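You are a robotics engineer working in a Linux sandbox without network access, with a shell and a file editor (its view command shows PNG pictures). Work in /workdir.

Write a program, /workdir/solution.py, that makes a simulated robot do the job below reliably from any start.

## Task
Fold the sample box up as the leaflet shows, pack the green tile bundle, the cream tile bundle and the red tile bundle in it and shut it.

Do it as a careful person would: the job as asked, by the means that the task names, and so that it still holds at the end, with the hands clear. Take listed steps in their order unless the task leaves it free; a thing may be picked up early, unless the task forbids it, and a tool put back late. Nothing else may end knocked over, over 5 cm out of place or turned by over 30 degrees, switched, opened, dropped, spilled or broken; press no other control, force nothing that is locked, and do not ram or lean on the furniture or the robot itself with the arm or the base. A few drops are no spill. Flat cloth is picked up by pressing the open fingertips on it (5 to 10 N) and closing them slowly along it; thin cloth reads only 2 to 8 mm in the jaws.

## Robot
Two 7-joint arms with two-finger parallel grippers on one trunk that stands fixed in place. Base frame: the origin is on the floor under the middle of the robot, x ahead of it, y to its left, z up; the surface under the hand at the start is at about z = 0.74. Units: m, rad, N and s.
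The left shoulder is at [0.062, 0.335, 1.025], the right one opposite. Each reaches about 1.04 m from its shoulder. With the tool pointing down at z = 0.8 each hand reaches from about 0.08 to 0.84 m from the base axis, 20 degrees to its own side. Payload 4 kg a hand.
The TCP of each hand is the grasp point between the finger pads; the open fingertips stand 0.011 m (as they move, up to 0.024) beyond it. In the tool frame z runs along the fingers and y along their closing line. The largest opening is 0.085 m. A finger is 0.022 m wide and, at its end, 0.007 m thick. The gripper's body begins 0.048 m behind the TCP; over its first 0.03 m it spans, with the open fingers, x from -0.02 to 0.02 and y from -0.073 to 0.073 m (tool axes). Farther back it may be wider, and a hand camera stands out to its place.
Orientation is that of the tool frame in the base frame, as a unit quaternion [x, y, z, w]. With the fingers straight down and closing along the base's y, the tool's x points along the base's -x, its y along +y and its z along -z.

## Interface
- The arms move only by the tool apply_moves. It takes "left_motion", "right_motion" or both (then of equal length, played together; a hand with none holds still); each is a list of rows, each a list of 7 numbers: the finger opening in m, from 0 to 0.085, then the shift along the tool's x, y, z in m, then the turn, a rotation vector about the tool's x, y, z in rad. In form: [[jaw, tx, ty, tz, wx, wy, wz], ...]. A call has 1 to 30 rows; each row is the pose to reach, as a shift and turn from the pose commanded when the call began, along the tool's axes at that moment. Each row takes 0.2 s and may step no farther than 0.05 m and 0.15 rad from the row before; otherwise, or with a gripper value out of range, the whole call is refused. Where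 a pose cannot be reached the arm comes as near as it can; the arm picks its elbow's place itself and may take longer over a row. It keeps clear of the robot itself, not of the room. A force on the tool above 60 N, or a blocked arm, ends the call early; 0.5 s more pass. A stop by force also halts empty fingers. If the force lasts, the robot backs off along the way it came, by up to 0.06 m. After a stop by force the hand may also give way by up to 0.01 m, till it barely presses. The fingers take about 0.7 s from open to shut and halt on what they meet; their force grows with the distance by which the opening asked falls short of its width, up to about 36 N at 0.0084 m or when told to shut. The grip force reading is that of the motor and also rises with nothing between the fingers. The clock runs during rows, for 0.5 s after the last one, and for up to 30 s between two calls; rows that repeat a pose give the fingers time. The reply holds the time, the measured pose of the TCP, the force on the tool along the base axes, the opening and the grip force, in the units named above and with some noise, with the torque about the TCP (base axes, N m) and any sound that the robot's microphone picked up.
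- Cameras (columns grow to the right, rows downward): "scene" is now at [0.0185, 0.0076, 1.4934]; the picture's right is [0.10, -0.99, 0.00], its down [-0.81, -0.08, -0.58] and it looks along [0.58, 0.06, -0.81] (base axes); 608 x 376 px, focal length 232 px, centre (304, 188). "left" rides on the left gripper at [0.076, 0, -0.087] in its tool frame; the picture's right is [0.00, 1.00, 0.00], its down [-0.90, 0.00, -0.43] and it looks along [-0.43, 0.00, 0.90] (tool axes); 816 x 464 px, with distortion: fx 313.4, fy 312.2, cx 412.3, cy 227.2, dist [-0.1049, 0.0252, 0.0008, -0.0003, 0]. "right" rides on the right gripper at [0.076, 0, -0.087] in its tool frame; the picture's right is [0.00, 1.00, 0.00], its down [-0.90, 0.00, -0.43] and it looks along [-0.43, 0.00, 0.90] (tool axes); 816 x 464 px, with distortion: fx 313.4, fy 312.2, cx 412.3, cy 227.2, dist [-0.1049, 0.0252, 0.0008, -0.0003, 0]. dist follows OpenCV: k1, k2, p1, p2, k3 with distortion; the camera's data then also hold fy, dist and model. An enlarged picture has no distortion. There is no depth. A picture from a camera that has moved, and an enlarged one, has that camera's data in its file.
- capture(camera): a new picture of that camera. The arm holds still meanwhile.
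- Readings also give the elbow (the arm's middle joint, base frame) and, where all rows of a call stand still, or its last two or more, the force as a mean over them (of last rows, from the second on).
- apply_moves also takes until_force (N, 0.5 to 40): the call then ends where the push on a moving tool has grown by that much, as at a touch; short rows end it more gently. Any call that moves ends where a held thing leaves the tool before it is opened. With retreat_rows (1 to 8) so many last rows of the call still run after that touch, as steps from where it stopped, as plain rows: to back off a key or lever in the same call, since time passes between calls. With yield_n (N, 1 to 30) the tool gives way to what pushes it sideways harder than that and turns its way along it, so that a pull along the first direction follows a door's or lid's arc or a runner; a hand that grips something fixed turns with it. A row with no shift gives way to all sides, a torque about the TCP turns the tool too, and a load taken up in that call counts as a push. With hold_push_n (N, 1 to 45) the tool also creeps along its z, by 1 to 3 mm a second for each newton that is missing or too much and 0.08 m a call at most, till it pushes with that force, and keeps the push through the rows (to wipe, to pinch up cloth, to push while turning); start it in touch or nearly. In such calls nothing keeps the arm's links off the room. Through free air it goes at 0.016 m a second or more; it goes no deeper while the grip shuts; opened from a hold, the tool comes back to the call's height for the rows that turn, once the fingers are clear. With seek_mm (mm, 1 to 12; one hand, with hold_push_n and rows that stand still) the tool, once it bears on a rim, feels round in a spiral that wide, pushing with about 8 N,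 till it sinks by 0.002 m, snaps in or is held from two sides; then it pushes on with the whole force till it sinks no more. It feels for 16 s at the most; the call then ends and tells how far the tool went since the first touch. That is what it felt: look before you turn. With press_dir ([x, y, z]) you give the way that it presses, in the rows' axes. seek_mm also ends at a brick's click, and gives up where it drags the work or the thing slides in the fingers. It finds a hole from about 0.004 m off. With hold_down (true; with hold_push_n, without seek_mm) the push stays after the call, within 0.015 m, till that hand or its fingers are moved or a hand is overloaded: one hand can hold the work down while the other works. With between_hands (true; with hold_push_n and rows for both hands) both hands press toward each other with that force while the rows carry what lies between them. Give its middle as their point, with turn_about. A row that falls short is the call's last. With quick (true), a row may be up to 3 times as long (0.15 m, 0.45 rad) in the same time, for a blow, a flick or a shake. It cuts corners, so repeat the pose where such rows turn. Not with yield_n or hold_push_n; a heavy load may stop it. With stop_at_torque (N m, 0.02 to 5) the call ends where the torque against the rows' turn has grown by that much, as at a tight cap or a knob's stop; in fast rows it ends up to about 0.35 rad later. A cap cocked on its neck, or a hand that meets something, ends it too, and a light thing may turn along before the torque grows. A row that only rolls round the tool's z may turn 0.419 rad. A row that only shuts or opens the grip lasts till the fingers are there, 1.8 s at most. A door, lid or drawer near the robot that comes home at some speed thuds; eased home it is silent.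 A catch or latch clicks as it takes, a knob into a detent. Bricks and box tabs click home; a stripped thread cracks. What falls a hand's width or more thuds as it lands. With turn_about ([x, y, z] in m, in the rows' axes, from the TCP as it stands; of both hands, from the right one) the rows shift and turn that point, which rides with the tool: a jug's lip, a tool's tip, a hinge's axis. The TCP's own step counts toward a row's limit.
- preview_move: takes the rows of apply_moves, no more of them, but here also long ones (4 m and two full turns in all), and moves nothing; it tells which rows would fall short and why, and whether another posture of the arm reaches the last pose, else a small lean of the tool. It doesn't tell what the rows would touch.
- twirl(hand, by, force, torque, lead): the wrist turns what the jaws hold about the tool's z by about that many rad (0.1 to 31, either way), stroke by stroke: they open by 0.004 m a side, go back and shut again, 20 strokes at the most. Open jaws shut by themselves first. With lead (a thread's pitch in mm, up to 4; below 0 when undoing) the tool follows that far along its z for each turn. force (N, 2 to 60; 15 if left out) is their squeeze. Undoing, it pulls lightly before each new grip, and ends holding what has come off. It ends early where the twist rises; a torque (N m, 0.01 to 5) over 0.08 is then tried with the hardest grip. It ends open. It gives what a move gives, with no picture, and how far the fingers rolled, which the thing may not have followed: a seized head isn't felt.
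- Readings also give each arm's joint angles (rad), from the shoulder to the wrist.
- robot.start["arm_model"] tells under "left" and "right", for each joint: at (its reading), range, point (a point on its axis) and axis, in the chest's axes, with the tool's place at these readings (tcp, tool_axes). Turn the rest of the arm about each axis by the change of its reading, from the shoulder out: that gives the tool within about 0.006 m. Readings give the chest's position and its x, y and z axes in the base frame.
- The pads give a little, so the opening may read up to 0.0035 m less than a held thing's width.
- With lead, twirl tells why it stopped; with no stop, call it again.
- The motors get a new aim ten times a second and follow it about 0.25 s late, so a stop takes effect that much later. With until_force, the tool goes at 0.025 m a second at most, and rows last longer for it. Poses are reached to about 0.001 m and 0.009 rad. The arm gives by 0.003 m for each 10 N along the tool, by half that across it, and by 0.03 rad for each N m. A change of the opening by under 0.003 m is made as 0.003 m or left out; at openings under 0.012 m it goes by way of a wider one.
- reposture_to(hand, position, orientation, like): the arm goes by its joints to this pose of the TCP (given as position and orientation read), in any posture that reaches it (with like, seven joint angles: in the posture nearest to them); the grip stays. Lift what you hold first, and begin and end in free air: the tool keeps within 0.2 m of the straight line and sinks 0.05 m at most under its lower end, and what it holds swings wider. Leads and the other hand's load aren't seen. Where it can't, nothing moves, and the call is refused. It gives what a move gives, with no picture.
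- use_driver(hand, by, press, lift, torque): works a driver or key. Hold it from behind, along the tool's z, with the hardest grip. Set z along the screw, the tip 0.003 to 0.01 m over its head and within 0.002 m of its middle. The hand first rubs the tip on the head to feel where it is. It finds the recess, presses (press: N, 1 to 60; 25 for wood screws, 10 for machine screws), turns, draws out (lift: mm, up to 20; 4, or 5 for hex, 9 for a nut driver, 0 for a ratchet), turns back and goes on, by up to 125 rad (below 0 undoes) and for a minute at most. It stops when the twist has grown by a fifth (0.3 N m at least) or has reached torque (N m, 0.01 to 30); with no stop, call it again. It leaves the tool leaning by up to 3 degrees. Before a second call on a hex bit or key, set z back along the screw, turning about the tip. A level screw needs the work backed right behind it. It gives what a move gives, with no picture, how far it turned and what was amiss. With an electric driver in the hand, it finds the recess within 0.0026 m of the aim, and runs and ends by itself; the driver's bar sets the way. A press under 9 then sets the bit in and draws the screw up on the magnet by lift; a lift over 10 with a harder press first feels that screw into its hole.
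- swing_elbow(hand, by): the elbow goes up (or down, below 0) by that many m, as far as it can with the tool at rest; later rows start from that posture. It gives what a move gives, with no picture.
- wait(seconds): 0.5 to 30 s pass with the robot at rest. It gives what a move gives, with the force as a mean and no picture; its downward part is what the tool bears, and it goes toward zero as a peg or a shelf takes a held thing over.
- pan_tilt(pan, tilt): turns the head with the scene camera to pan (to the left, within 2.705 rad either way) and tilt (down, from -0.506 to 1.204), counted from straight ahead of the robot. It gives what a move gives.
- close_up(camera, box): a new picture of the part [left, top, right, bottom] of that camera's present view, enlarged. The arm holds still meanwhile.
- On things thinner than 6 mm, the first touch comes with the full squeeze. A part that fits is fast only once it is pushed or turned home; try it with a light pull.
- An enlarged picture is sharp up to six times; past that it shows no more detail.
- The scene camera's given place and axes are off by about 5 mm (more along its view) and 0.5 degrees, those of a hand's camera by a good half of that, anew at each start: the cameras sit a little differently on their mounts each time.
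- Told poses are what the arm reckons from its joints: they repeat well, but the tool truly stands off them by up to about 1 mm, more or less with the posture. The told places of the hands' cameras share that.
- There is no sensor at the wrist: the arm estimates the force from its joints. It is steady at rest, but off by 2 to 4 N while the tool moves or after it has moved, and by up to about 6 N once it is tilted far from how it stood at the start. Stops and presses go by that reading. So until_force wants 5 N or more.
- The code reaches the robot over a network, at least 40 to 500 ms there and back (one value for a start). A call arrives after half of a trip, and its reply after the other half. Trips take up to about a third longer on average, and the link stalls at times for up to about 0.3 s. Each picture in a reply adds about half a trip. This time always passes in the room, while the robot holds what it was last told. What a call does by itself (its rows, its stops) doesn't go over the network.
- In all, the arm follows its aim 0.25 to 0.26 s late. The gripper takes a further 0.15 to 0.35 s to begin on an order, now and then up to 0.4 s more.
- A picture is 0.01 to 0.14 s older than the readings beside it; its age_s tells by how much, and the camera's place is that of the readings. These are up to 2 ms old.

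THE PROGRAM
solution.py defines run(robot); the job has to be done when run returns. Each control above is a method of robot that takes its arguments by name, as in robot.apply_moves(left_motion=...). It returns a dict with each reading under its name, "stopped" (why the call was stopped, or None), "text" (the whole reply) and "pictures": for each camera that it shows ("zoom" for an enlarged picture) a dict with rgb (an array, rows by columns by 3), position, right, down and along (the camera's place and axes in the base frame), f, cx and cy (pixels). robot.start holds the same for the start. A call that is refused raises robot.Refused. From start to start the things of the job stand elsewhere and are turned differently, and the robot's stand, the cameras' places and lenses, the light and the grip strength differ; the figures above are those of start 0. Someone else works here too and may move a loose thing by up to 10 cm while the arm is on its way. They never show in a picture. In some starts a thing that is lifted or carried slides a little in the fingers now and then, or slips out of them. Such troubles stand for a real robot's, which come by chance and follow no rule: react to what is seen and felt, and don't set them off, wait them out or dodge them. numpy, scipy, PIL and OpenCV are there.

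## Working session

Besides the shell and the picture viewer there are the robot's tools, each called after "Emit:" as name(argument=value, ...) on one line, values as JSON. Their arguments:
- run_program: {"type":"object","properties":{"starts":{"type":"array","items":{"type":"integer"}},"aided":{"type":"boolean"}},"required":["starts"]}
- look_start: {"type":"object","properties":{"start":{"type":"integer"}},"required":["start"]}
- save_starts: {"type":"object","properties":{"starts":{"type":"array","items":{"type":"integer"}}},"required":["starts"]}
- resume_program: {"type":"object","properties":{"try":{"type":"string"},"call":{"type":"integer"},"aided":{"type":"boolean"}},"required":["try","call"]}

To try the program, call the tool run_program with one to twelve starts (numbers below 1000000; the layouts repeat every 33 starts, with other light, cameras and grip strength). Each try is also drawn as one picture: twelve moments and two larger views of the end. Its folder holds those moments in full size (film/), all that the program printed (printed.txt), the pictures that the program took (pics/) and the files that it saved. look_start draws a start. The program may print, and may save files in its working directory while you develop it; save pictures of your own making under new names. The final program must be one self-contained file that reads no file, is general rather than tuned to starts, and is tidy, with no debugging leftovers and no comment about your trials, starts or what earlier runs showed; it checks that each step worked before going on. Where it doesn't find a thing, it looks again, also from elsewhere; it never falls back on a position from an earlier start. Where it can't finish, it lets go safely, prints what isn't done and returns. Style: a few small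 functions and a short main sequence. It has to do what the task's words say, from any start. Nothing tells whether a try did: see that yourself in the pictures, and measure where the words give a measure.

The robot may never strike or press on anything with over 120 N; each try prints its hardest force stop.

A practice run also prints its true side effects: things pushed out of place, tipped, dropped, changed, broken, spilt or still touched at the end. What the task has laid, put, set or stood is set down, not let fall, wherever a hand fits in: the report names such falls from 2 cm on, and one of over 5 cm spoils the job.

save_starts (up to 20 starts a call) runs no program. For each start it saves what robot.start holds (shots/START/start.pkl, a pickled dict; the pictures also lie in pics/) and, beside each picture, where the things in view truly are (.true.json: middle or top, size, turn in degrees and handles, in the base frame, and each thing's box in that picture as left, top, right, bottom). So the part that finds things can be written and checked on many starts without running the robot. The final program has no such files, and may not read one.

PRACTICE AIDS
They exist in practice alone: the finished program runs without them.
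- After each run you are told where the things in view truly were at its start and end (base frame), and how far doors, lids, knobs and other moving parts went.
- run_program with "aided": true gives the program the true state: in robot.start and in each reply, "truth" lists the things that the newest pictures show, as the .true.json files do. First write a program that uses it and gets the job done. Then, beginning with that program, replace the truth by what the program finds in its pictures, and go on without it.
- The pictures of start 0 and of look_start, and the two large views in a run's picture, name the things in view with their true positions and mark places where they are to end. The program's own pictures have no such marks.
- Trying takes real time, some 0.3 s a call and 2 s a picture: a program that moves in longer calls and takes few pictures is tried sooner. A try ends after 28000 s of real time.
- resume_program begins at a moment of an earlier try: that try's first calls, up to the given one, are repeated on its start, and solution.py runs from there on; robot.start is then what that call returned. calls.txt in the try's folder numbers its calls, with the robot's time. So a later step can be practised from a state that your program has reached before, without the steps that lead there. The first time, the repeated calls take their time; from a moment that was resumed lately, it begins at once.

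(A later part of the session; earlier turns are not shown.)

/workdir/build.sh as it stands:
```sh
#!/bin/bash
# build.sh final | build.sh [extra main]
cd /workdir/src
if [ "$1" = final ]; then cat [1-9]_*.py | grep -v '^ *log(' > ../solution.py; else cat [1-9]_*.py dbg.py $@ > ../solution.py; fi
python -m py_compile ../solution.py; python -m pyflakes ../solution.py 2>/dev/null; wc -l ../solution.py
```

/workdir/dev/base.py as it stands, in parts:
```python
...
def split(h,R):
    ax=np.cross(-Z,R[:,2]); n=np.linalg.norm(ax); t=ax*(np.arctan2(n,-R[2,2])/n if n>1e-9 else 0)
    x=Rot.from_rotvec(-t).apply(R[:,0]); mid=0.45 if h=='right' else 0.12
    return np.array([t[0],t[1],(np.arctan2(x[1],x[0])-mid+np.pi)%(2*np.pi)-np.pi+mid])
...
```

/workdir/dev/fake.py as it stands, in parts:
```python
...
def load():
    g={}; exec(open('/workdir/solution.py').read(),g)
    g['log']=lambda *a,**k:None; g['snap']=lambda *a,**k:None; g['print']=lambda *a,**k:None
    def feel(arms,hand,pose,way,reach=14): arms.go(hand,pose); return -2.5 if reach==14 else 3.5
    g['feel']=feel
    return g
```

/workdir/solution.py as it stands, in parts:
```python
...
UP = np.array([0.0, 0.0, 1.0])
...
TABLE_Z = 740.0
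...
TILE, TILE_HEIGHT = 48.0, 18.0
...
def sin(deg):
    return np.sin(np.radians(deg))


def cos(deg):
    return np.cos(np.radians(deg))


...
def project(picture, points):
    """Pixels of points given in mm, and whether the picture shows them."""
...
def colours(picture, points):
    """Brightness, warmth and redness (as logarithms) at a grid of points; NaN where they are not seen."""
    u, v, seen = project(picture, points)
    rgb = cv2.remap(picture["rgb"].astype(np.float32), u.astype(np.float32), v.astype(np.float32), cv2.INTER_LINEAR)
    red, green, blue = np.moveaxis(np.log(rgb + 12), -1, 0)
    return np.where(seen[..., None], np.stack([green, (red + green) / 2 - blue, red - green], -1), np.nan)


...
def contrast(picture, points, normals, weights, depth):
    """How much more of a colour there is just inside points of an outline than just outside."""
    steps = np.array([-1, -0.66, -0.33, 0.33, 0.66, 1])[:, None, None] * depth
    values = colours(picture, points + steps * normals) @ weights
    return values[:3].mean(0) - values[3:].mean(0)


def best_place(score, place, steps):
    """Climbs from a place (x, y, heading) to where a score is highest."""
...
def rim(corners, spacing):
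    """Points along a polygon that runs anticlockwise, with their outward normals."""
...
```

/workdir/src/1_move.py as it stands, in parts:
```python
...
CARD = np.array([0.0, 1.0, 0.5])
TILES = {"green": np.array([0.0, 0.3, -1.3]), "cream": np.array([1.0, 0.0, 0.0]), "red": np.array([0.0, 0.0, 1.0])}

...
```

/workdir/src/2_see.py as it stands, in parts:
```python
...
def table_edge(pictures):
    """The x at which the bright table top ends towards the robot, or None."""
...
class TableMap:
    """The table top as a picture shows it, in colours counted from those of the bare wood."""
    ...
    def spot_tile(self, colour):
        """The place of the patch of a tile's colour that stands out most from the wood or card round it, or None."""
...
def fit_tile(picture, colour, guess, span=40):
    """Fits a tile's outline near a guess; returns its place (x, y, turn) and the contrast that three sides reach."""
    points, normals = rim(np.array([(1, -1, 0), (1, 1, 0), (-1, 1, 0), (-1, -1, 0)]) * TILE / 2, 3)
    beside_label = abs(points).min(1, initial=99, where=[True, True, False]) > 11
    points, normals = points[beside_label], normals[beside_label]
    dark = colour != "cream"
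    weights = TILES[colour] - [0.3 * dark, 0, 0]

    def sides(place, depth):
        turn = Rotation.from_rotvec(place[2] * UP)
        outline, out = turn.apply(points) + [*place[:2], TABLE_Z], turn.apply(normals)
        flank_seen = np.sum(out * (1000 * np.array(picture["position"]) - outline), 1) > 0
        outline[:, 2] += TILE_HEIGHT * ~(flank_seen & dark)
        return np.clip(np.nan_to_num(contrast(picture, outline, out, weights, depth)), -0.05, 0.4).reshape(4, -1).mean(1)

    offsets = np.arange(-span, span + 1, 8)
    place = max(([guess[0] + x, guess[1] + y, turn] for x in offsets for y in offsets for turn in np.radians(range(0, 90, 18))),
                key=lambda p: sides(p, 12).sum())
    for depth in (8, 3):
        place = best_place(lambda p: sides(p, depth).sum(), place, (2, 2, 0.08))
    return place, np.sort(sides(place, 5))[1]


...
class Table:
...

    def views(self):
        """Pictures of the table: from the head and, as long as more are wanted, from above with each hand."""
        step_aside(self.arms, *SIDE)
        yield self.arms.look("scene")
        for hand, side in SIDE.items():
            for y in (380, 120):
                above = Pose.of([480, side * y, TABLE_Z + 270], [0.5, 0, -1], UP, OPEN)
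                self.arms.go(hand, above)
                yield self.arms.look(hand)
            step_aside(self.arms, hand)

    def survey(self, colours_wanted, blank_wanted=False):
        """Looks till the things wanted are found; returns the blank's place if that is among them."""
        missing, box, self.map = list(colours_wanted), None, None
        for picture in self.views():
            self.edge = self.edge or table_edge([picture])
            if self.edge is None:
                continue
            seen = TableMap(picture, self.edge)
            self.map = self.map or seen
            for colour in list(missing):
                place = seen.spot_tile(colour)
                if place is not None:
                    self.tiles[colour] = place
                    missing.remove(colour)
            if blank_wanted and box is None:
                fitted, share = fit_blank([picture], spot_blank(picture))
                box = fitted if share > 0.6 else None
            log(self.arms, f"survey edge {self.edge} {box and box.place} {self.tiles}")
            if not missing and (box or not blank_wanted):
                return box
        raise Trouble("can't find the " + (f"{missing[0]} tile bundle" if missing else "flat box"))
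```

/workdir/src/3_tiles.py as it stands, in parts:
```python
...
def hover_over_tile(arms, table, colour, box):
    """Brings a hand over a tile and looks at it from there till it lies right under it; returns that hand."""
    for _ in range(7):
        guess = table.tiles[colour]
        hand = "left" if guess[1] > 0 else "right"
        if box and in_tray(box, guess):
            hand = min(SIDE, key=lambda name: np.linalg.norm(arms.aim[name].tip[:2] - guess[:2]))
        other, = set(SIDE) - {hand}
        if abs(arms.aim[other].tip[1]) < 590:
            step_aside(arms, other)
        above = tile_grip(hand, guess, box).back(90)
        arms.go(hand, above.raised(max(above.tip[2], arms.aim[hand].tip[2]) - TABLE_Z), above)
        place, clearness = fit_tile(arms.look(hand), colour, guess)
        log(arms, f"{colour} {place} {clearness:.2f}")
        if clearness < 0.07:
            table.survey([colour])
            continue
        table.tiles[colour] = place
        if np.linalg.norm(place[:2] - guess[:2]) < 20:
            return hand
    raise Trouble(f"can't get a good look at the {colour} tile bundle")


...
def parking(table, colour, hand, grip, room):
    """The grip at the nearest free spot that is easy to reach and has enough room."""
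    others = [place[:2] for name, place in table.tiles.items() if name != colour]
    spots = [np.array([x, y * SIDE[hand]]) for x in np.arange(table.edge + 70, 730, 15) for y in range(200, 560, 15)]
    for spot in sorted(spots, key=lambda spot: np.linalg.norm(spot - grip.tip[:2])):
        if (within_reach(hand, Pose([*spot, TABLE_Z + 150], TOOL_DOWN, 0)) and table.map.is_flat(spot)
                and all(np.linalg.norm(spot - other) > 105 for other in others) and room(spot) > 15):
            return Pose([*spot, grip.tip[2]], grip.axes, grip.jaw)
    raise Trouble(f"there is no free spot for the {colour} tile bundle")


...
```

Emit:
run_program(starts=[0,1,5,9,12,16], aided=true)

```text
start 0: the program ran to its end; ended at 604 s after 243 calls; force stops 0; side effects: none; picture: runs/040_start0/film.png
truly, at the start (base frame, m): sample box middle [0.551, 0.044, 0.741], turned 148.0 degrees; green tile bundle middle [0.548, 0.461, 0.749], turned -99.0 degrees; sample box inside top [0.55, 0.042, 0.743], turned 148.0 degrees; cream tile bundle middle [0.664, 0.295, 0.749], turned 109.0 degrees; red tile bundle middle [0.703, -0.346, 0.749], turned -168.0 degrees; sample box left back ear middle [0.583, -0.108, 0.741], turned to 0.0 degrees (shut 90.0, open 0.0); sample box left lid wing middle [0.516, -0.197, 0.741], turned to 0.0 degrees (shut 90.0, open 0.0); sample box back wall middle [0.492, -0.052, 0.741], turned to -0.0 degrees (shut 90.0, open 0.0); sample box lid middle [0.436, -0.143, 0.741], turned to 0.0 degrees (shut 90.0, open 0.0); sample box left side middle [0.642, -0.012, 0.741], turned to -0.0 degrees (shut 90.0, open 0.0); sample box lid flap middle [0.382, -0.23, 0.741], turned to 0.0 degrees (shut 90.0, open 0.0);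 sample box right lid wing middle [0.352, -0.095, 0.741], turned to 0.0 degrees (shut 90.0, open 0.0); sample box right back ear middle [0.401, 0.005, 0.741], turned to 0.0 degrees (shut 90.0, open 0.0); sample box right front ear middle [0.519, 0.196, 0.741], turned to -0.0 degrees (shut 90.0, open 0.0); sample box inner wall middle [0.64, 0.188, 0.741], turned to 0.0 degrees (shut 90.0, open 0.0); sample box right side middle [0.459, 0.1, 0.741], turned to -0.0 degrees (shut 90.0, open 0.0)
truly, at the end (base frame, m): sample box middle [0.423, 0.072, 0.741], turned -180.0 degrees; green tile bundle middle [0.457, 0.093, 0.752], turned -90.0 degrees; sample box inside top [0.423, 0.07, 0.743], turned -180.0 degrees; cream tile bundle middle [0.397, 0.094, 0.752], turned 90.0 degrees
truly, parts that move: sample box left back ear turns from 90 (shut) to 0 (open) degrees: 0 at the start, -27.9 to 146.8 on the way, 89.5 at the end; sample box left lid wing turns from 90 (shut) to 0 (open) degrees: 0 at the start, 0 to 157.2 on the way, 93.9 at the end; sample box back wall turns from 90 (shut) to 0 (open) degrees: -0 at the start, -0 to 90.5 on the way, 88 at the end; sample box lid turns from 90 (shut) to 0 (open) degrees: 0 at the start, -2.3 to 93.7 on the way, 93.7 at the end; sample box left side turns from 90 (shut) to 0 (open) degrees: -0 at the start, -0 to 146.7 on the way, 89.5 at the end; sample box lid flap turns from 90 (shut) to 0 (open) degrees: 0 at the start, 0 to 103 on the way, 86.1 at the end; sample box right lid wing turns from 90 (shut) to 0 (open) degrees: 0 at the start, -0.2 to 159.5 on the way, 95.3 at the end; sample box right back ear turns from 90 (shut) to 0 (open) degrees: 0 at the start, -28 to 145.7 on the way, 89.5 at the end
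The box is folded, packed and shut.

start 1: the program ran to its end; ended at 662 s after 268 calls; force stops 0; side effects: none; picture: runs/040_start1/film.png
truly, at the start (base frame, m): sample box middle [0.614, -0.002, 0.741], turned 153.0 degrees; green tile bundle middle [0.511, 0.194, 0.749], turned -178.0 degrees; sample box inside top [0.613, -0.003, 0.743], turned 153.0 degrees; cream tile bundle middle [0.583, 0.326, 0.749], turned -127.0 degrees; red tile bundle middle [0.772, -0.51, 0.749], turned 148.0 degrees; sample box right front ear middle [0.571, 0.148, 0.741], turned to -0.0 degrees (shut 90.0, open 0.0); sample box lid middle [0.513, -0.196, 0.741], turned to 0.0 degrees (shut 90.0, open 0.0); sample box inner wall middle [0.692, 0.149, 0.741], turned to -0.0 degrees (shut 90.0, open 0.0); sample box lid flap middle [0.466, -0.287, 0.741], turned to 0.0 degrees (shut 90.0, open 0.0); sample box wall top middle [0.679, 0.124, 0.741], turned to -0.0 degrees (shut 90.0, open 0.0); sample box right lid wing middle [0.426, -0.154, 0.741], turned to 0.0 degrees (shut 90.0, open 0.0); sample box left lid wing middle [0.597, -0.244, 0.741], turned to 0.0 degrees (shut 90.0, open 0.0); sample box front wall middle [0.666, 0.098, 0.741], turned to -0.0 degrees (shut 90.0, open 0.0); sample box back wall middle [0.562, -0.101, 0.741], turned to -0.0 degrees (shut 90.0, open 0.0); sample box right side middle [0.519, 0.048, 0.741], turned to -0.0 degrees (shut 90.0, open 0.0); sample box right back ear middle [0.468, -0.051, 0.741], turned to 0.0 degrees (shut 90.0, open 0.0)
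truly, at the end (base frame, m): sample box middle [0.517, 0.071, 0.741], turned -180.0 degrees; green tile bundle middle [0.549, 0.093, 0.752], turned -180.0 degrees; sample box inside top [0.517, 0.069, 0.743], turned -180.0 degrees; cream tile bundle middle [0.488, 0.092, 0.752], turned -179.0 degrees
truly, parts that move: sample box right front ear turns from 90 (shut) to 0 (open) degrees: -0 at the start, -28 to 149.1 on the way, 89.6 at the end; sample box lid turns from 90 (shut) to 0 (open) degrees: 0 at the start, -1.7 to 93.8 on the way, 93.8 at the end; sample box inner wall turns from 90 (shut) to 0 (open) degrees: -0 at the start, -0 to 107.5 on the way, 95.2 at the end; sample box lid flap turns from 90 (shut) to 0 (open) degrees: 0 at the start, 0 to 102.2 on the way, 86.1 at the end; sample box wall top turns from 90 (shut) to 0 (open) degrees: -0 at the start, -0 to 98.4 on the way, 84 at the end; sample box right lid wing turns from 90 (shut) to 0 (open) degrees: 0 at the start, -0.5 to 162.6 on the way, 94.8 at the end; sample box left lid wing turns from 90 (shut) to 0 (open) degrees: 0 at the start, 0 to 158.2 on the way, 94.1 at the end; sample box front wall turns from 90 (shut) to 0 (open) degrees: -0 at the start, -0 to 90.7 on the way, 89.5 at the end
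The box is folded, packed and shut.

start 5: the program ran to its end; ended at 705 s after 273 calls; force stops 0; side effects: none; picture: runs/040_start5/film.png
truly, at the start (base frame, m): sample box middle [0.659, -0.008, 0.741], turned 3.0 degrees; green tile bundle middle [0.6, 0.468, 0.749], turned -20.0 degrees; sample box inside top [0.659, -0.006, 0.743], turned 3.0 degrees; cream tile bundle middle [0.745, 0.443, 0.749], turned -166.0 degrees; red tile bundle middle [0.773, -0.304, 0.749], turned -90.0 degrees; sample box left front ear middle [0.557, -0.125, 0.741], turned to -0.0 degrees (shut 90.0, open 0.0); sample box left side middle [0.552, -0.012, 0.741], turned to -0.0 degrees (shut 90.0, open 0.0); sample box wall top middle [0.666, -0.149, 0.741], turned to -0.0 degrees (shut 90.0, open 0.0); sample box front wall middle [0.664, -0.12, 0.741], turned to -0.0 degrees (shut 90.0, open 0.0); sample box inner wall middle [0.667, -0.177, 0.741], turned to -0.0 degrees (shut 90.0, open 0.0); sample box lid flap middle [0.645, 0.314, 0.741], turned to 0.0 degrees (shut 90.0, open 0.0); sample box left lid wing middle [0.553, 0.211, 0.741], turned to 0.0 degrees (shut 90.0, open 0.0); sample box lid middle [0.65, 0.212, 0.741], turned to 0.0 degrees (shut 90.0, open 0.0); sample box left back ear middle [0.548, 0.099, 0.741], turned to 0.0 degrees (shut 90.0, open 0.0); sample box right front ear middle [0.771, -0.115, 0.741], turned to -0.0 degrees (shut 90.0, open 0.0); sample box right lid wing middle [0.746, 0.219, 0.741], turned to 0.0 degrees (shut 90.0, open 0.0)
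truly, at the end (base frame, m): sample box middle [0.515, -0.069, 0.741], turned 0.0 degrees; green tile bundle middle [0.546, -0.092, 0.752], turned 0.0 degrees; sample box inside top [0.515, -0.068, 0.743], turned 0.0 degrees; cream tile bundle middle [0.487, -0.092, 0.752], turned -180.0 degrees; red tile bundle middle [0.513, -0.028, 0.752], turned 0.0 degrees; sample box wall top middle [0.516, -0.153, 0.793], turned to 84.0 degrees (shut 90.0, open 0.0); sample box right front ear middle [0.568, -0.152, 0.767], turned to 89.6 degrees (shut 90.0, open 0.0); sample box right side middle [0.597, -0.069, 0.767], turned to 89.5 degrees (shut 90.0, open 0.0); sample box inner wall middle [0.516, -0.149, 0.768], turned to 95.1 degrees (shut 90.0, open 0.0); sample box front wall middle [0.516, -0.156, 0.767], turned to 89.5 degrees (shut 90.0, open 0.0); sample box left front ear middle [0.463, -0.153, 0.767], turned to 89.6 degrees (shut 90.0, open 0.0); sample box right back ear middle [0.568, 0.017, 0.767], turned to 85.0 degrees (shut 90.0, open 0.0); sample box left side middle [0.433, -0.07, 0.767], turned to 89.5 degrees (shut 90.0, open 0.0); sample box left back ear middle [0.461, 0.015, 0.767], turned to 87.1 degrees (shut 90.0, open 0.0); sample box back wall middle [0.514, 0.043, 0.743], turned to 3.8 degrees (shut 90.0, open 0.0); sample box right lid wing middle [0.589, 0.153, 0.769], turned to 93.9 degrees (shut 90.0, open 0.0)
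truly, parts that move: sample box left front ear turns from 90 (shut) to 0 (open) degrees: -0 at the start, -34.2 to 147.8 on the way, 89.6 at the end; sample box left side turns from 90 (shut) to 0 (open) degrees: -0 at the start, -0.4 to 148.2 on the way, 89.5 at the end; sample box wall top turns from 90 (shut) to 0 (open) degrees: -0 at the start, -0 to 98.3 on the way, 84 at the end; sample box front wall turns from 90 (shut) to 0 (open) degrees: -0 at the start, -0 to 90.6 on the way, 89.5 at the end; sample box inner wall turns from 90 (shut) to 0 (open) degrees: -0 at the start, -0 to 108.4 on the way, 95.1 at the end; sample box lid flap turns from 90 (shut) to 0 (open) degrees: 0 at the start, 0 to 99.6 on the way, 55.8 at the end; sample box left lid wing turns from 90 (shut) to 0 (open) degrees: 0 at the start, 0 to 161.5 on the way, 96.8 at the end; sample box lid turns from 90 (shut) to 0 (open) degrees: 0 at the start, -2.2 to 11.7 on the way, -0.8 at the end
Stopped because can't get a good look at the red tile bundle. Not done: packing the tile bundles, shutting the lid.

start 9: the program ran to its end; ended at 166 s after 78 calls; force stops 0; side effects: none; picture: runs/040_start9/film.png
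truly, at the start (base frame, m): sample box middle [0.615, 0.164, 0.741], turned 150.0 degrees; green tile bundle middle [0.575, 0.473, 0.749], turned -165.0 degrees; sample box inside top [0.614, 0.163, 0.743], turned 150.0 degrees; cream tile bundle middle [0.818, 0.434, 0.749], turned 18.0 degrees; red tile bundle middle [0.68, -0.299, 0.749], turned -90.0 degrees; sample box left lid wing middle [0.589, -0.077, 0.741], turned to 0.0 degrees (shut 90.0, open 0.0); sample box lid flap middle [0.455, -0.115, 0.741], turned to 0.0 degrees (shut 90.0, open 0.0); sample box lid middle [0.506, -0.026, 0.741], turned to 0.0 degrees (shut 90.0, open 0.0); sample box right lid wing middle [0.42, 0.019, 0.741], turned to 0.0 degrees (shut 90.0, open 0.0); sample box left back ear middle [0.652, 0.014, 0.741], turned to 0.0 degrees (shut 90.0, open 0.0); sample box back wall middle [0.559, 0.067, 0.741], turned to -0.0 degrees (shut 90.0, open 0.0); sample box right front ear middle [0.578, 0.315, 0.741], turned to -0.0 degrees (shut 90.0, open 0.0); sample box right back ear middle [0.467, 0.12, 0.741], turned to 0.0 degrees (shut 90.0, open 0.0); sample box inner wall middle [0.699, 0.312, 0.741], turned to -0.0 degrees (shut 90.0, open 0.0); sample box wall top middle [0.685, 0.287, 0.741], turned to -0.0 degrees (shut 90.0, open 0.0); sample box left side middle [0.708, 0.111, 0.741], turned to -0.0 degrees (shut 90.0, open 0.0)
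truly, at the end (base frame, m): sample box middle [0.615, 0.164, 0.741], turned 150.0 degrees; green tile bundle middle [0.575, 0.473, 0.749], turned -165.0 degrees; sample box inside top [0.614, 0.163, 0.743], turned 150.0 degrees; cream tile bundle middle [0.818, 0.434, 0.749], turned 18.0 degrees; red tile bundle middle [0.68, -0.299, 0.749], turned -90.0 degrees; sample box right front ear middle [0.578, 0.315, 0.741], turned to -0.0 degrees (shut 90.0, open 0.0); sample box inner wall middle [0.699, 0.312, 0.741], turned to -0.0 degrees (shut 90.0, open 0.0); sample box wall top middle [0.685, 0.287, 0.741], turned to -0.0 degrees (shut 90.0, open 0.0); sample box front wall middle [0.671, 0.262, 0.741], turned to -0.0 degrees (shut 90.0, open 0.0); sample box right side middle [0.522, 0.218, 0.741], turned to -0.0 degrees (shut 90.0, open 0.0); sample box left front ear middle [0.764, 0.209, 0.741], turned to -0.0 degrees (shut 90.0, open 0.0); sample box right back ear middle [0.467, 0.12, 0.741], turned to 0.0 degrees (shut 90.0, open 0.0); sample box left side middle [0.708, 0.111, 0.741], turned to -0.0 degrees (shut 90.0, open 0.0)
truly, parts that move: sample box left lid wing turns from 90 (shut) to 0 (open) degrees: 0 at the start, 0 to 0 on the way, 0 at the end; sample box lid flap turns from 90 (shut) to 0 (open) degrees: 0 at the start, 0 to 0 on the way, 0 at the end; sample box lid turns from 90 (shut) to 0 (open) degrees: 0 at the start, 0 to 0 on the way, 0 at the end; sample box right lid wing turns from 90 (shut) to 0 (open) degrees: 0 at the start, 0 to 0 on the way, 0 at the end; sample box left back ear turns from 90 (shut) to 0 (open) degrees: 0 at the start, 0 to 0 on the way, 0 at the end; sample box back wall turns from 90 (shut) to 0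 (open) degrees: -0 at the start, -0 to -0 on the way, -0 at the end; sample box right front ear turns from 90 (shut) to 0 (open) degrees: -0 at the start, -0 to -0 on the way, -0 at the end; sample box right back ear turns from 90 (shut) to 0 (open) degrees: 0 at the start, 0 to 0 on the way, 0 at the end
Stopped because the flat box could not be brought to the table's edge. Not done: folding the box, packing the tile bundles, shutting the lid.

start 12: the program ran to its end; ended at 644 s after 259 calls; force stops 0; side effects: none; picture: runs/040_start12/film.png
truly, at the start (base frame, m): sample box middle [0.619, 0.043, 0.741], turned 166.0 degrees; green tile bundle middle [0.478, 0.22, 0.749], turned 88.0 degrees; sample box inside top [0.619, 0.041, 0.743], turned 166.0 degrees; cream tile bundle middle [0.836, 0.133, 0.749], turned 24.0 degrees; red tile bundle middle [0.546, -0.407, 0.749], turned -147.0 degrees; sample box lid flap middle [0.543, -0.27, 0.741], turned to 0.0 degrees (shut 90.0, open 0.0); sample box right lid wing middle [0.472, -0.151, 0.741], turned to 0.0 degrees (shut 90.0, open 0.0); sample box lid middle [0.567, -0.17, 0.741], turned to 0.0 degrees (shut 90.0, open 0.0); sample box left lid wing middle [0.661, -0.196, 0.741], turned to 0.0 degrees (shut 90.0, open 0.0); sample box right front ear middle [0.542, 0.177, 0.741], turned to -0.0 degrees (shut 90.0, open 0.0); sample box right back ear middle [0.489, -0.041, 0.741], turned to 0.0 degrees (shut 90.0, open 0.0); sample box back wall middle [0.593, -0.066, 0.741], turned to -0.0 degrees (shut 90.0, open 0.0); sample box right side middle [0.515, 0.068, 0.741], turned to -0.0 degrees (shut 90.0, open 0.0); sample box front wall middle [0.645, 0.152, 0.741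], turned to -0.0 degrees (shut 90.0, open 0.0); sample box wall top middle [0.652, 0.18, 0.741], turned to -0.0 degrees (shut 90.0, open 0.0); sample box inner wall middle [0.659, 0.208, 0.741], turned to -0.0 degrees (shut 90.0, open 0.0)
truly, at the end (base frame, m): sample box middle [0.522, 0.071, 0.741], turned 180.0 degrees; green tile bundle middle [0.55, 0.094, 0.752], turned 90.0 degrees; sample box inside top [0.522, 0.07, 0.743], turned 180.0 degrees; cream tile bundle middle [0.489, 0.093, 0.752], turned 1.0 degrees
truly, parts that move: sample box lid flap turns from 90 (shut) to 0 (open) degrees: 0 at the start, 0 to 99.6 on the way, 85.5 at the end; sample box right lid wing turns from 90 (shut) to 0 (open) degrees: 0 at the start, 0 to 161.1 on the way, 94.9 at the end; sample box lid turns from 90 (shut) to 0 (open) degrees: 0 at the start, -2 to 94.2 on the way, 94.2 at the end; sample box left lid wing turns from 90 (shut) to 0 (open) degrees: 0 at the start, 0 to 156.6 on the way, 93 at the end; sample box right front ear turns from 90 (shut) to 0 (open) degrees: -0 at the start, -28 to 147.2 on the way, 89.6 at the end; sample box right back ear turns from 90 (shut) to 0 (open) degrees: 0 at the start, -28 to 147 on the way, 89.4 at the end; sample box back wall turns from 90 (shut) to 0 (open) degrees: -0 at the start, -1.9 to 90.5 on the way, 87.7 at the end; sample box right side turns from 90 (shut) to 0 (open) degrees: -0 at the start, -0.4 to 146.8 on the way, 89.5 at the end
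The box is folded, packed and shut.

start 16: the program ran to its end; ended at 667 s after 261 calls; force stops 0; side effects: none; picture: runs/040_start16/film.png
truly, at the start (base frame, m): sample box middle [0.541, -0.052, 0.741], turned 148.0 degrees; green tile bundle middle [0.442, 0.212, 0.749], turned 180.0 degrees; sample box inside top [0.54, -0.053, 0.743], turned 148.0 degrees; cream tile bundle middle [0.772, 0.146, 0.749], turned -135.0 degrees; red tile bundle middle [0.592, -0.457, 0.749], turned 126.0 degrees; sample box left lid wing middle [0.505, -0.292, 0.741], turned to 0.0 degrees (shut 90.0, open 0.0); sample box lid middle [0.425, -0.238, 0.741], turned to -0.0 degrees (shut 90.0, open 0.0); sample box left back ear middle [0.572, -0.203, 0.741], turned to 0.0 degrees (shut 90.0, open 0.0); sample box back wall middle [0.481, -0.147, 0.741], turned to -0.0 degrees (shut 90.0, open 0.0); sample box lid flap middle [0.371, -0.325, 0.741], turned to 0.0 degrees (shut 90.0, open 0.0); sample box right front ear middle [0.509, 0.1, 0.741], turned to -0.0 degrees (shut 90.0, open 0.0); sample box right lid wing middle [0.341, -0.189, 0.741], turned to 0.0 degrees (shut 90.0, open 0.0); sample box right back ear middle [0.391, -0.09, 0.741], turned to 0.0 degrees (shut 90.0, open 0.0); sample box right side middle [0.45, 0.005, 0.741], turned to -0.0 degrees (shut 90.0, open 0.0); sample box left side middle [0.632, -0.108, 0.741], turned to -0.0 degrees (shut 90.0, open 0.0); sample box front wall middle [0.6, 0.044, 0.741], turned to -0.0 degrees (shut 90.0, open 0.0)
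truly, at the end (base frame, m): sample box middle [0.469, 0.07, 0.741], turned -180.0 degrees; green tile bundle middle [0.502, 0.092, 0.752], turned -180.0 degrees; sample box inside top [0.469, 0.069, 0.743], turned -180.0 degrees; cream tile bundle middle [0.442, 0.092, 0.752], turned -90.0 degrees
truly, parts that move: sample box left lid wing turns from 90 (shut) to 0 (open) degrees: 0 at the start, 0 to 159 on the way, 94.5 at the end; sample box lid turns from 90 (shut) to 0 (open) degrees: -0 at the start, -2 to 93.9 on the way, 93.9 at the end; sample box left back ear turns from 90 (shut) to 0 (open) degrees: 0 at the start, -27.9 to 143.9 on the way, 89.4 at the end; sample box back wall turns from 90 (shut) to 0 (open) degrees: -0 at the start, -0 to 90.5 on the way, 87.6 at the end; sample box lid flap turns from 90 (shut) to 0 (open) degrees: 0 at the start, 0 to 99.6 on the way, 85.8 at the end; sample box right front ear turns from 90 (shut) to 0 (open) degrees: -0 at the start, -35.2 to 145.8 on the way, 89.6 at the end; sample box right lid wing turns from 90 (shut) to 0 (open) degrees: 0 at the start, -0.2 to 160.8 on the way, 94.9 at the end; sample box right back ear turns from 90 (shut) to 0 (open) degrees: 0 at the start, -35.2 to 146.1 on the way, 89.5 at the end
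The box is folded, packed and shut.
```

```bash
cd /workdir; head -8 runs/040_start9/log.txt | cut -c1-260; echo; grep -hE "green \[|cream \[|red \[|carry|grasped (3|5|6|7)|squeez|short|slope|!" runs/040_start5/log.txt | cut -c1-150 | tail -22; for s in 0 1 12 16; do echo == $s; grep -hE "blank|felt|carry|grasped (3|5|6|7)|squeez|short|slope|!|side:|ear:" runs/040_start$s/log.txt | cut -c1-100 | sed 's/the commanded.*//' | tr '\n' '|'; echo; done
```

```text
21 survey edge 428.0 [612.5 159.9  -2.1] {'green': array([575.2, 469.2,   0.3]), 'cream': array([817.5, 429.5,   0.3]), 'red': array([ 679., -304.,    0.])}: @[ 615  164 -120    0] green@[575 473 749] cream@[818 434 749] red@[ 680 -299  749]
26 green [573.  471.    0.3] 0.26:
31 survey edge 428.0 [612.5 159.6  -2.1] {'green': array([575.2, 469. ,   0.3]), 'cream': array([817.5, 429.5,   0.3]), 'red': array([ 679., -304.,    0.])}:
35 green [572.8 471.    0.3] 0.26:
41 survey edge 428.0 [612.5 159.6  -2.1] {'green': array([575.8, 469.5,   0.3]), 'cream': array([817.5, 429.5,   0.3]), 'red': array([ 679., -304.,    0.])}:
45 green [573.  471.    0.3] 0.25:
50 survey edge 428.0 [612.4 159.6  -2.1] {'green': array([574. , 468. ,   0.3]), 'cream': array([817.5, 429.5,   0.3]), 'red': array([ 679., -304.,    0.])}:
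55 green [573.  471.    0.3] 0.26:

25 green [598.5 471.5   1.2] 0.23:
40 green [643.8 532.8   1.2] 0.23: green@[646 529 749]
306 squeezed 9.1: IW=108 WT=72
530 green [643.8 532.5   1.2] 0.22:
551 green [542.  -89.5   0. ] 0.16: green@[546 -92 752]
555 cream [741.2 445.    0.3] 0.35:
570 cream [715.8 368.    0.3] 0.39: cream@[719 366 749]
591 cream [483.5 -90.    0. ] 0.40: cream@[487 -92 752]
603 red [ 772.8 -304.5    0. ] 0.29:
618 red [ 716.8 -379.     0. ] 0.28: red@[ 717 -380  749]
639 red [516.5 -29.   -0. ] 0.05: red@[513 -28 752]
663 red [ 592.5 -128.     0.5] 0.17:
666 red [ 577.  -141.5    1.1] 0.14:
669 red [ 586.  -102.5    1.3] 0.13:
672 red [591.5 -90.8   0. ] 0.06:
695 red [ 591.  -126.5    0.5] 0.17:
698 red [ 576.8 -143.     1. ] 0.17:
== 0
23 blank [551.8  46. ] -122.3 1.00 edge 328.0:|38 blank [466.2  72.2] -90.3 1.00 edge 333.0:|47 blank [422.4  72.8] -90.5 1.00 edge 332.0:|60 felt 3.0: F19/6|82 felt 4.4: F24/5|108 side: RBE=-13 RFE=-13 RS=88 F23/1|138 side: LBE=-13 LFE=-13 LS=87 F24/3|170 ear: LFE=87|196 ear: RFE=86|234 squeezed 9.2: IW=107 WT=73 @[423  71 -90   0]|269 ear: LBE=87|288 ear: RBE=87|   ! 460 stopped in row 12 (left hand): the held thing left the tool; |460 carry stopped 38.4: cream@[584 233 749]|   ! 493 stopped in row 10 (right hand): the held thing left the tool; |493 carry stopped 37.5:|584 lid 85 short 0.6: LID=86 FL=92|586 lid 93 short 0.7: BW=88 LID=93 FL=86|604 shut, slope 0.0:|
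== 1
32 grasped 38.3: cream@[648 369 749]|50 blank [613.5  -0.9] -116.7 1.00 edge 432.0:|67 blank [566.   34.8] -99.7 0.99 edge 424.0:|81 blank [536.4  62.4] -89.3 0.99 edge 425.0:|92 blank [512.7  69.7] -89.7 0.99 edge 425.0:|105 felt 3.2: F16/5|130 felt 6.1: F21/5|155 side: RBE=-13 RFE=-13 RS=88 @[519  70 -89   0] F21/2|186 side: LS=87 F22/2|219 ear: LFE=84|249 ear: RFE=88|   ! 282 stopped in row 1 (left hand): the held thing left the tool; |291 squeezed 9.2: IW=108 WT=73|328 ear: LBE=86|347 ear: RBE=85|641 lid 85 short 1.0: BW=89 LID=84 FL=93|643 lid 93 short 1.1: LID=93 FL=87|662 shut, slope 0.0:|
== 12
57 blank [619.5  46.2] -103.9 1.00 edge 429.0:|69 blank [582.3  71.7] -90.1 1.00 edge 427.0:|79 blank [516.2  72.8] -90.9 1.00 edge 428.0:|92 felt 2.8: F17/9|116 felt 6.9: F18/6|143 side: RBE=-13 RFE=-13 RS=88 F20/3|174 side: LS=86 F21/2|205 ear: LFE=86|232 ear: RFE=86|271 squeezed 9.2: IW=108 WT=72 @[522  71 -90   0]|310 ear: LBE=85|330 ear: RBE=87|623 lid 85 short 0.5: BW=88 LID=86 FL=92|625 lid 93 short 0.6: LID=94 FL=86|644 shut, slope 1.0:|
== 16
38 blank [543.1 -47.1] -121.8 0.91 edge None:|54 blank [516.5  25.8] -100.5 0.99 edge None:|65 blank [516.6  25.5] -100.2 0.97 edge None:|79 blank [497.9  58.6] -92.5 1.00 edge None:|90 blank [465.8  74.6] -90.3 0.99 edge 381.0:|104 felt 3.3: F19/7|129 felt 4.2: F22/4|155 side: RBE=-17 RFE=-17 RS=88 @[470  71 -90   0] F21/3|186 side: LBE=-13 LFE=-13 LS=88 F22/2|220 ear: LFE=86|248 ear: RFE=86|287 squeezed 9.2: IW=108 WT=73|324 ear: LBE=85|343 ear: RBE=86|646 lid 85 short 1.9: BW=89 LID=85 FL=93|648 lid 93 short 1.6: LID=94 FL=86|667 shut, slope -1.0:|
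```

```bash
cd /workdir; cat > dev/t4.py <<'EOF'
import sys,glob,pickle,numpy as np
sys.path.insert(0,'/workdir')
import solution as S
def data():
    out=[]
    for f in sorted(glob.glob('/workdir/runs/*/look_*[tf].pkl')):
        pic,T=pickle.load(open(f,'rb'))
        if not T: continue
        for t in T:
            c=t['name'].split()[0]
            if 'tile' in t['name']:
                p=np.array(t['centre'])*1000
                u,v,seen=S.project(pic,p[None])
                if seen[0] and abs(u[0]-412)<130 and 90<v[0]<290 and np.linalg.norm(np.array(pic['position'])*1000-p)<260: out.append((f,pic,c,p,np.radians(t['yaw'])))
    return out
if __name__=='__main__':
    D=data(); print(len(D))
    for c in S.TILES:
        for intray in (0,1):
            rows=[]
            for f,pic,cc,p,yaw in D:
                if cc!=c or (p[2]>750.5)!=intray: continue
                R=S.Rotation.from_rotvec(yaw*S.UP)
                top=R.apply([(x,y,0) for x in (-17,17) for y in (-17,17)])+[p[0],p[1],p[2]+9]
                ring=R.apply([(36*np.cos(a),36*np.sin(a),0) for a in np.arange(4)*np.pi/2])+[p[0],p[1],p[2]]
                rows.append(np.r_[S.colours(pic,top[None])[0],S.colours(pic,ring[None])[0]])
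            rows=np.array(rows); ring=np.median(rows[:,4:],1)
            d=(rows[:,:4]-ring[:,None]).reshape(-1,3)
            np.set_printoptions(precision=2)
            print(c,intray,len(rows),'diff p5',np.percentile(d,5,0),'p50',np.median(d,0),'p95',np.percentile(d,95,0),'ring',np.median(ring,0))
EOF
python dev/t4.py; python - <<'EOF'
import pickle,glob
from PIL import Image
fs=sorted(glob.glob('/workdir/runs/040_start5/look_06[3-5]*'))[:2]; print(fs)
im=Image.new('RGB',(1430,464))
for k,f in enumerate(fs): im.paste(Image.fromarray(pickle.load(open(f,'rb'))[0]['rgb']),(816*k,0))
im.save('/tmp/a.png')
EOF
```

```text
90
green 0 28 diff p5 [-0.37 -0.18 -0.25] p50 [-0.19 -0.15 -0.22] p95 [ 0.03 -0.12 -0.19] ring [5.04 0.02 0.03]
green 1 21 diff p5 [-0.31 -0.39 -0.38] p50 [ 0.17 -0.36 -0.31] p95 [ 0.44 -0.26 -0.26] ring [4.55 0.25 0.12]
cream 0 16 diff p5 [ 0.31 -0.05 -0.06] p50 [ 0.44 -0.01 -0.04] p95 [ 0.56  0.04 -0.02] ring [4.96 0.12 0.08]
cream 1 10 diff p5 [ 0.59 -0.23 -0.13] p50 [ 0.76 -0.2  -0.12] p95 [ 0.92 -0.17 -0.06] ring [4.73 0.3  0.14]
red 0 10 diff p5 [-0.5   0.03  0.16] p50 [-0.13  0.1   0.26] p95 [0.02 0.3  0.5 ] ring [5.   0.1  0.08]
red 1 5 diff p5 [-0.33 -0.13  0.14] p50 [-0.02 -0.03  0.27] p95 [0.17 0.1  0.4 ] ring [4.76 0.31 0.15]
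['/workdir/runs/040_start5/look_0638.8_right.pkl', '/workdir/runs/040_start5/look_0645.5_scene.pkl']
```

View /tmp/a.png

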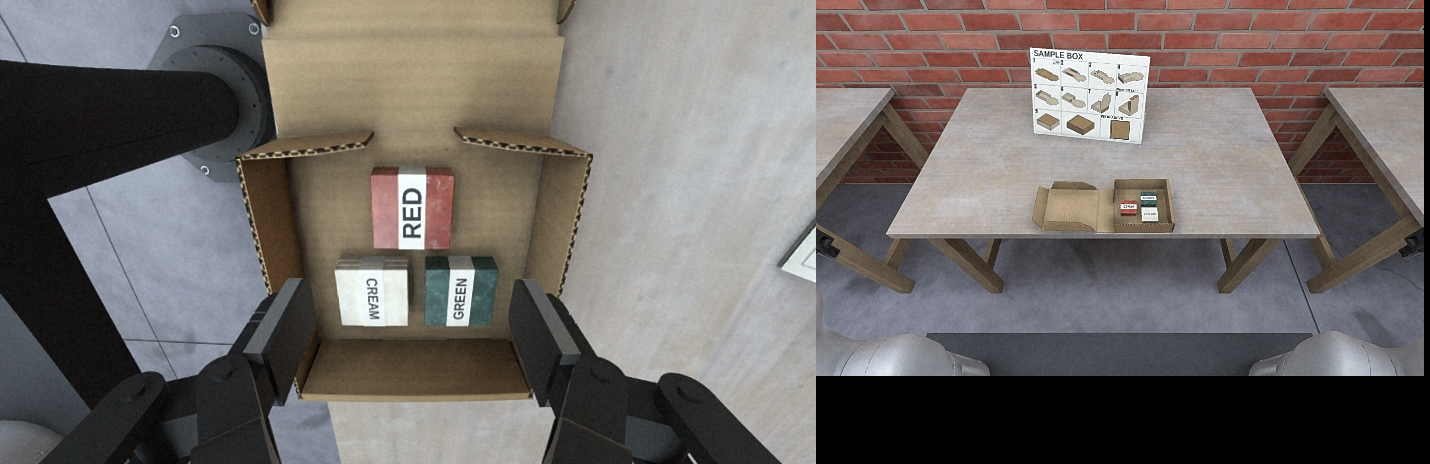

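```bash
cd /workdir; cat > dev/t5.py <<'EOF'
import sys; sys.path.insert(0,'/workdir/dev')
from t4 import *
from solution import *
D=data(); rng=np.random.default_rng(0)
def fit(picture, colour, guess, weights, span=40):
    points, normals = rim(np.array([(1, -1, 0), (1, 1, 0), (-1, 1, 0), (-1, -1, 0)]) * TILE / 2, 3)
    beside_label = abs(points).min(1, initial=99, where=[True, True, False]) > 11
    points, normals = points[beside_label], normals[beside_label]
    dark = colour != "cream"
    def sides(place, depth):
        turn = Rotation.from_rotvec(place[2] * UP)
        outline, out = turn.apply(points) + [*place[:2], TABLE_Z], turn.apply(normals)
        flank_seen = np.sum(out * (1000 * np.array(picture["position"]) - outline), 1) > 0
        outline[:, 2] += TILE_HEIGHT * ~(flank_seen & dark)
        return np.clip(np.nan_to_num(contrast(picture, outline, out, weights, depth)), -0.05, 0.4).reshape(4, -1).mean(1)
    offsets = np.arange(-span, span + 1, 8)
    place = max(([guess[0] + x, guess[1] + y, turn] for x in offsets for y in offsets for turn in np.radians(range(0, 90, 18))), key=lambda p: sides(p, 12).sum())
    for depth in (8, 3):
        place = best_place(lambda p: sides(p, depth).sum(), place, (2, 2, 0.08))
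    s=np.sort(sides(place,6))
    return place, s[0], s[1]
np.set_printoptions(precision=2)
for c,Ws in (('red',[(-.3,0,1),(0,-.5,1),(0,-.6,1.2),(0,-.8,1.3)]),('green',[(-.3,.3,-1.3),(0,.3,-1.3),(0,0,-1),(0,-.2,-1)]),('cream',[(1,0,0)])):
    for W in Ws:
        W=np.array(W,float); P=[];E=[]
        for f,pic,cc,p,yaw in D:
            if cc==c:
                pl,a,b=fit(pic,c,p[:2]+rng.uniform(-15,15,2),W); P.append((a,b)); E.append((np.linalg.norm(pl[:2]-p[:2]),np.degrees(abs((pl[2]-yaw+np.pi/4)%(np.pi/2)-np.pi/4))))
        N=[]; r2=np.random.default_rng(1)
        for f,pic,cc,p,yaw in [d for d in D if d[3][2]>750.5]:
            T=pickle.load(open(f,'rb'))[1]; q=[np.array(t['centre'][:2])*1000 for t in T if t['name'].startswith(c)]
            for k in range(2):
                g=p[:2]+r2.uniform(-90,90,2); pl,a,b=fit(pic,c,g,W)
                if not q or np.linalg.norm(pl[:2]-q[0])>12: N.append((a,b))
        print(c,W,'present min',np.min(P,0),'p10',np.percentile(P,10,0),'err max',np.max(E,0),'mean',np.mean(E,0),'absent max',np.max(N,0),len(N),flush=True)
EOF
time python dev/t5.py
```

```text
red [-0.3  0.   1. ] present min [-0.01 -0.01] p10 [0.12 0.21] err max [39.75  2.29] mean [4.51 0.69] absent max [0.12 0.2 ] 63
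red [ 0.  -0.5  1. ] present min [0.14 0.17] p10 [0.15 0.19] err max [5.61 0.71] mean [2.06 0.29] absent max [0.04 0.12] 61
red [ 0.  -0.6  1.2] present min [0.17 0.2 ] p10 [0.18 0.22] err max [5.68 0.71] mean [2.06 0.32] absent max [0.05 0.15] 61
red [ 0.  -0.8  1.3] present min [0.18 0.2 ] p10 [0.19 0.22] err max [5.48 1.15] mean [2.04 0.32] absent max [0.04 0.15] 60
green [-0.3  0.3 -1.3] present min [-0.05  0.05] p10 [0.03 0.12] err max [59.1  31.42] mean [4.98 1.58] absent max [0.11 0.21] 53
green [ 0.   0.3 -1.3] present min [0.06 0.12] p10 [0.1 0.2] err max [10.82 43.69] mean [3.88 1.7 ] absent max [0.05 0.16] 48
green [ 0.  0. -1.] present min [0.06 0.11] p10 [0.08 0.19] err max [10.21 23.73] mean [3.88 1.24] absent max [0.1  0.16] 48
green [ 0.  -0.2 -1. ] present min [0.06 0.16] p10 [0.08 0.21] err max [12.32 13.99] mean [3.97 0.85] absent max [0.14 0.19] 48
cream [1. 0. 0.] present min [0.26 0.34] p10 [0.35 0.37] err max [7.26 1.17] mean [2.79 0.34] absent max [0.27 0.33] 59
real	2m47.003s
user	2m45.015s
sys	0m0.465s
```

```bash
cd /workdir; head -16 runs/040_start16/log.txt | cut -c1-200; grep -A4 "carry stopped" runs/040_start0/log.txt | cut -c1-200; grep -B2 -A3 "grasped 38" runs/040_start1/log.txt | cut -c1-200; for s in 0 1 12 16 5; do grep -E "lid raised|lid up|lid over|flap bent|flap in|pressed" runs/040_start$s/log.txt | cut -c1-70| tr '\n' '|'; echo; done
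```

```text
8 survey edge 377.0 [536.4 -49.9  -2.1] {'green': array([440. , 212.8,  -0. ]), 'cream': array([766.5, 147. ,   0.8]), 'red': array([ 590. , -456.2,    0.6])}: @[ 541  -52 -122    0] green@[442 212 74
13 green [439.2 213.2  -0. ] 0.26:
18 grasped 48.0:
27 green [597.8 336.   -0. ] 0.25: green@[600 335 749]
31 survey edge 377.0 [536.6 -49.9  -2.1] {'green': array([593.8, 334.8,   0. ]), 'cream': array([766.5, 147. ,   0.8]), 'red': array([ 590. , -456.2,    0.6])}:
38 blank [543.1 -47.1] -121.8 0.91 edge None:
52 slid (1, -1) [487.   70.   -1.6]: @[ 515   21 -100    0]
54 blank [516.5  25.8] -100.5 0.99 edge None:
59 survey edge 377.0 [510.8  22.6  -1.7] {'green': array([593.5, 334.8,   0. ]), 'cream': array([766.5, 147.2,   0.8]), 'red': array([ 590.2, -456.5,    0.6])}:
65 blank [516.6  25.5] -100.2 0.97 edge None:
76 slid (1, -1) [488.1  70.   -1.6]: @[497  53 -92   0]
79 blank [497.9  58.6] -92.5 1.00 edge None:
88 slid (1, 1) [467.   70.   -1.6]: @[466  70 -90   0]
90 blank [465.8  74.6] -90.3 0.99 edge 381.0:
104 felt 3.3: F19/7
109 up: BW=16 FW=2 LFE=2 LS=54 RS=9 @[503  71 -92  56] F22/1
460 carry stopped 38.4: cream@[584 233 749]
463 cream [580.7 234.5  -0. ] 0.40:
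464 cream [580.9 235.    0. ] 0.39:
468 grasped 48.1:
477 cream [393.4  94.    0. ] 0.40: cream@[397  93 752]
--
493 carry stopped 37.5:
498 red [ 703.1 -343.     1. ] 0.27:
503 grasped 48.1:
519 red [421.9  28.    0. ] 0.19: red@[424  30 752]
537 pinched wing 3.2:
26 green [688.  288.2   0. ] 0.20: green@[688 290 749]
28 cream [582.2 323.2   0.9] 0.36:
32 grasped 38.3: cream@[648 369 749]
36 cream [626.  346.8   0.8] 0.14:
37 cream [647.  366.8   0.7] 0.40:
41 cream [648.2 368.5   0.7] 0.40:
239 pressed: IW=92 WT=87 F17/6|557 lid raised:|566 lid up: BW=72 LID=5|572 lid over: BW=90 LBE=90 LID=54 RBE=90 @[423  72 -90   0]|578 flap bent: BW=87 LID=67 FL=102 F4/8|581 flap in: LID=80|
297 pressed: IW=96 WT=83 F15/5|614 lid raised:|622 lid up: BW=72 LID=5|628 lid over: BW=90 LBE=90 LID=54 RBE=90|636 flap bent: BW=86 LID=68 FL=99|638 flap in: LID=80 FL=102|
277 pressed: IW=95 WT=84 F15/4|596 lid raised: @[522  72 -90   0]|605 lid up: BW=72 LID=5|611 lid over: BW=90 LBE=90 LID=54 RBE=90|618 flap bent: BW=85 LID=69 FL=96|620 flap in: LID=80 FL=99|
293 pressed: IW=95 WT=84 F19/4|618 lid raised:|626 lid up: BW=72 LID=5|633 lid over: BW=90 LBE=90 LID=54 RBE=90|640 flap bent: BW=86 LID=68 FL=98 F8/9|642 flap in: LID=81|
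312 pressed: IW=96 WT=84 F5/17|
```

```bash
cd /workdir; python - <<'EOF'
p='src/1_move.py'; s=open(p).read()
s=s.replace('"red": np.array([0.0, 0.0, 1.0])}','"red": np.array([0.0, -0.6, 1.2])}'); open(p,'w').write(s)
p='src/2_see.py'; s=open(p).read()
s=s.replace('''    dark = colour != "cream"
    weights = TILES[colour] - [0.3 * dark, 0, 0]
''','')
s=s.replace('~(flank_seen & dark)','~(flank_seen & (colour != "cream"))')
s=s.replace("contrast(picture, outline, out, weights, depth)), -0.05, 0.4).reshape(4, -1).mean(1)","contrast(picture, outline, out, TILES[colour], depth)), -0.05, 0.4).reshape(4, -1).mean(1)")
s=s.replace("return place, np.sort(sides(place, 5))[1]","return place, np.sort(sides(place, 6))[:2].mean()").replace("the contrast that three sides reach","the contrast of its two weakest sides")
s=s.replace('''                if place is not None:
                    self.tiles[colour] = place
                    missing.remove(colour)
''','''                if place is not None:
                    missing.remove(colour)
                    if colour not in self.tiles or np.linalg.norm(place[:2] - self.tiles[colour][:2]) > 30:
                        self.tiles[colour] = place
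''')
open(p,'w').write(s)
p='src/3_tiles.py'; s=open(p).read()
s=s.replace('''        if clearness < 0.07:
''','''        if clearness < 0.1 or table.nearest_other(colour, place) < 30:
''')
s=s.replace('''    others = [place[:2] for name, place in table.tiles.items() if name != colour]
''','')
s=s.replace('''all(np.linalg.norm(spot - other) > 105 for other in others)''','''table.nearest_other(colour, spot) > 105''')
open(p,'w').write(s)
p='src/2_see.py'; s=open(p).read()
s=s.replace('''    def views(self):''','''    def nearest_other(self, colour, spot):
        return min(np.linalg.norm(place[:2] - spot[:2]) for name, place in self.tiles.items() if name != colour)

    def views(self):''')
open(p,'w').write(s)
EOF
./build.sh
cat > dev/t6.py <<'EOF'
import sys,glob,pickle,json,numpy as np
sys.path.insert(0,'/workdir'); sys.path.insert(0,'/workdir/dev')
import solution as S, util
np.set_printoptions(precision=1,suppress=True)
cases=[]
for f in sorted(glob.glob('/workdir/runs/*/look_*scene.pkl')):
    pic,T=pickle.load(open(f,'rb'))
    if T and not ('040_start9' in f and '0021' not in f): cases.append((f[14:],pic,T))
for f in sorted(glob.glob('/workdir/shots/*/start.pkl')):
    st=pickle.load(open(f,'rb')); pic=st['pictures']['scene']
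    g=glob.glob(f.replace('start.pkl','pics/*scene.true.json'))+glob.glob(f.replace('start.pkl','*scene.true.json'))
    T=json.load(open(g[0])); T=T if isinstance(T,list) else T.get('things',T)
    cases.append((f[9:],pic,T))
for name,pic,T in cases:
    e=S.table_edge([pic])
    if e is None: print(name,'no edge'); continue
    M=S.TableMap(pic,e); s=''
    for c in S.TILES:
        q=[np.array(t['centre'])*1000 for t in T if t['name'].startswith(c)]
        p=M.spot_tile(c)
        if p is None:
            if q and q[0][2]<750.5: s+=f' {c} missed{q[0][:2]}'
        elif not q: s+=f' {c} found-but-hidden{p[:2]}'
        elif np.linalg.norm(p[:2]-q[0][:2])>28: s+=f' {c} wrong{p[:2]} vs {q[0]}'
    if s: print(name,s)
print(len(cases))
EOF
time python dev/t6.py
```

```text
1199 ../solution.py
040_start0/look_0604.2_scene.pkl  cream wrong[880.  146.5] vs [397.  94. 752.]
040_start1/look_0044.6_scene.pkl  green missed[688. 290.]
040_start1/look_0495.8_scene.pkl  green missed[688. 290.]
040_start1/look_0662.1_scene.pkl  cream wrong[819.2 -27. ] vs [488.  92. 752.]
040_start12/look_0643.5_scene.pkl  cream wrong[860.5  -8.2] vs [489.  93. 752.]
040_start16/look_0666.6_scene.pkl  cream wrong[ 767.5 -363.5] vs [442.  92. 752.]
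040_start5/look_0645.5_scene.pkl  cream wrong[865.2 303. ] vs [487. -92. 752.]
040_start5/look_0678.0_scene.pkl  cream wrong[865.5 303.2] vs [487. -92. 752.]
shots/18/start.pkl  cream wrong[972. 229.] vs [798. 365. 749.]
44
real	0m20.367s
user	0m19.757s
sys	0m0.217s
```

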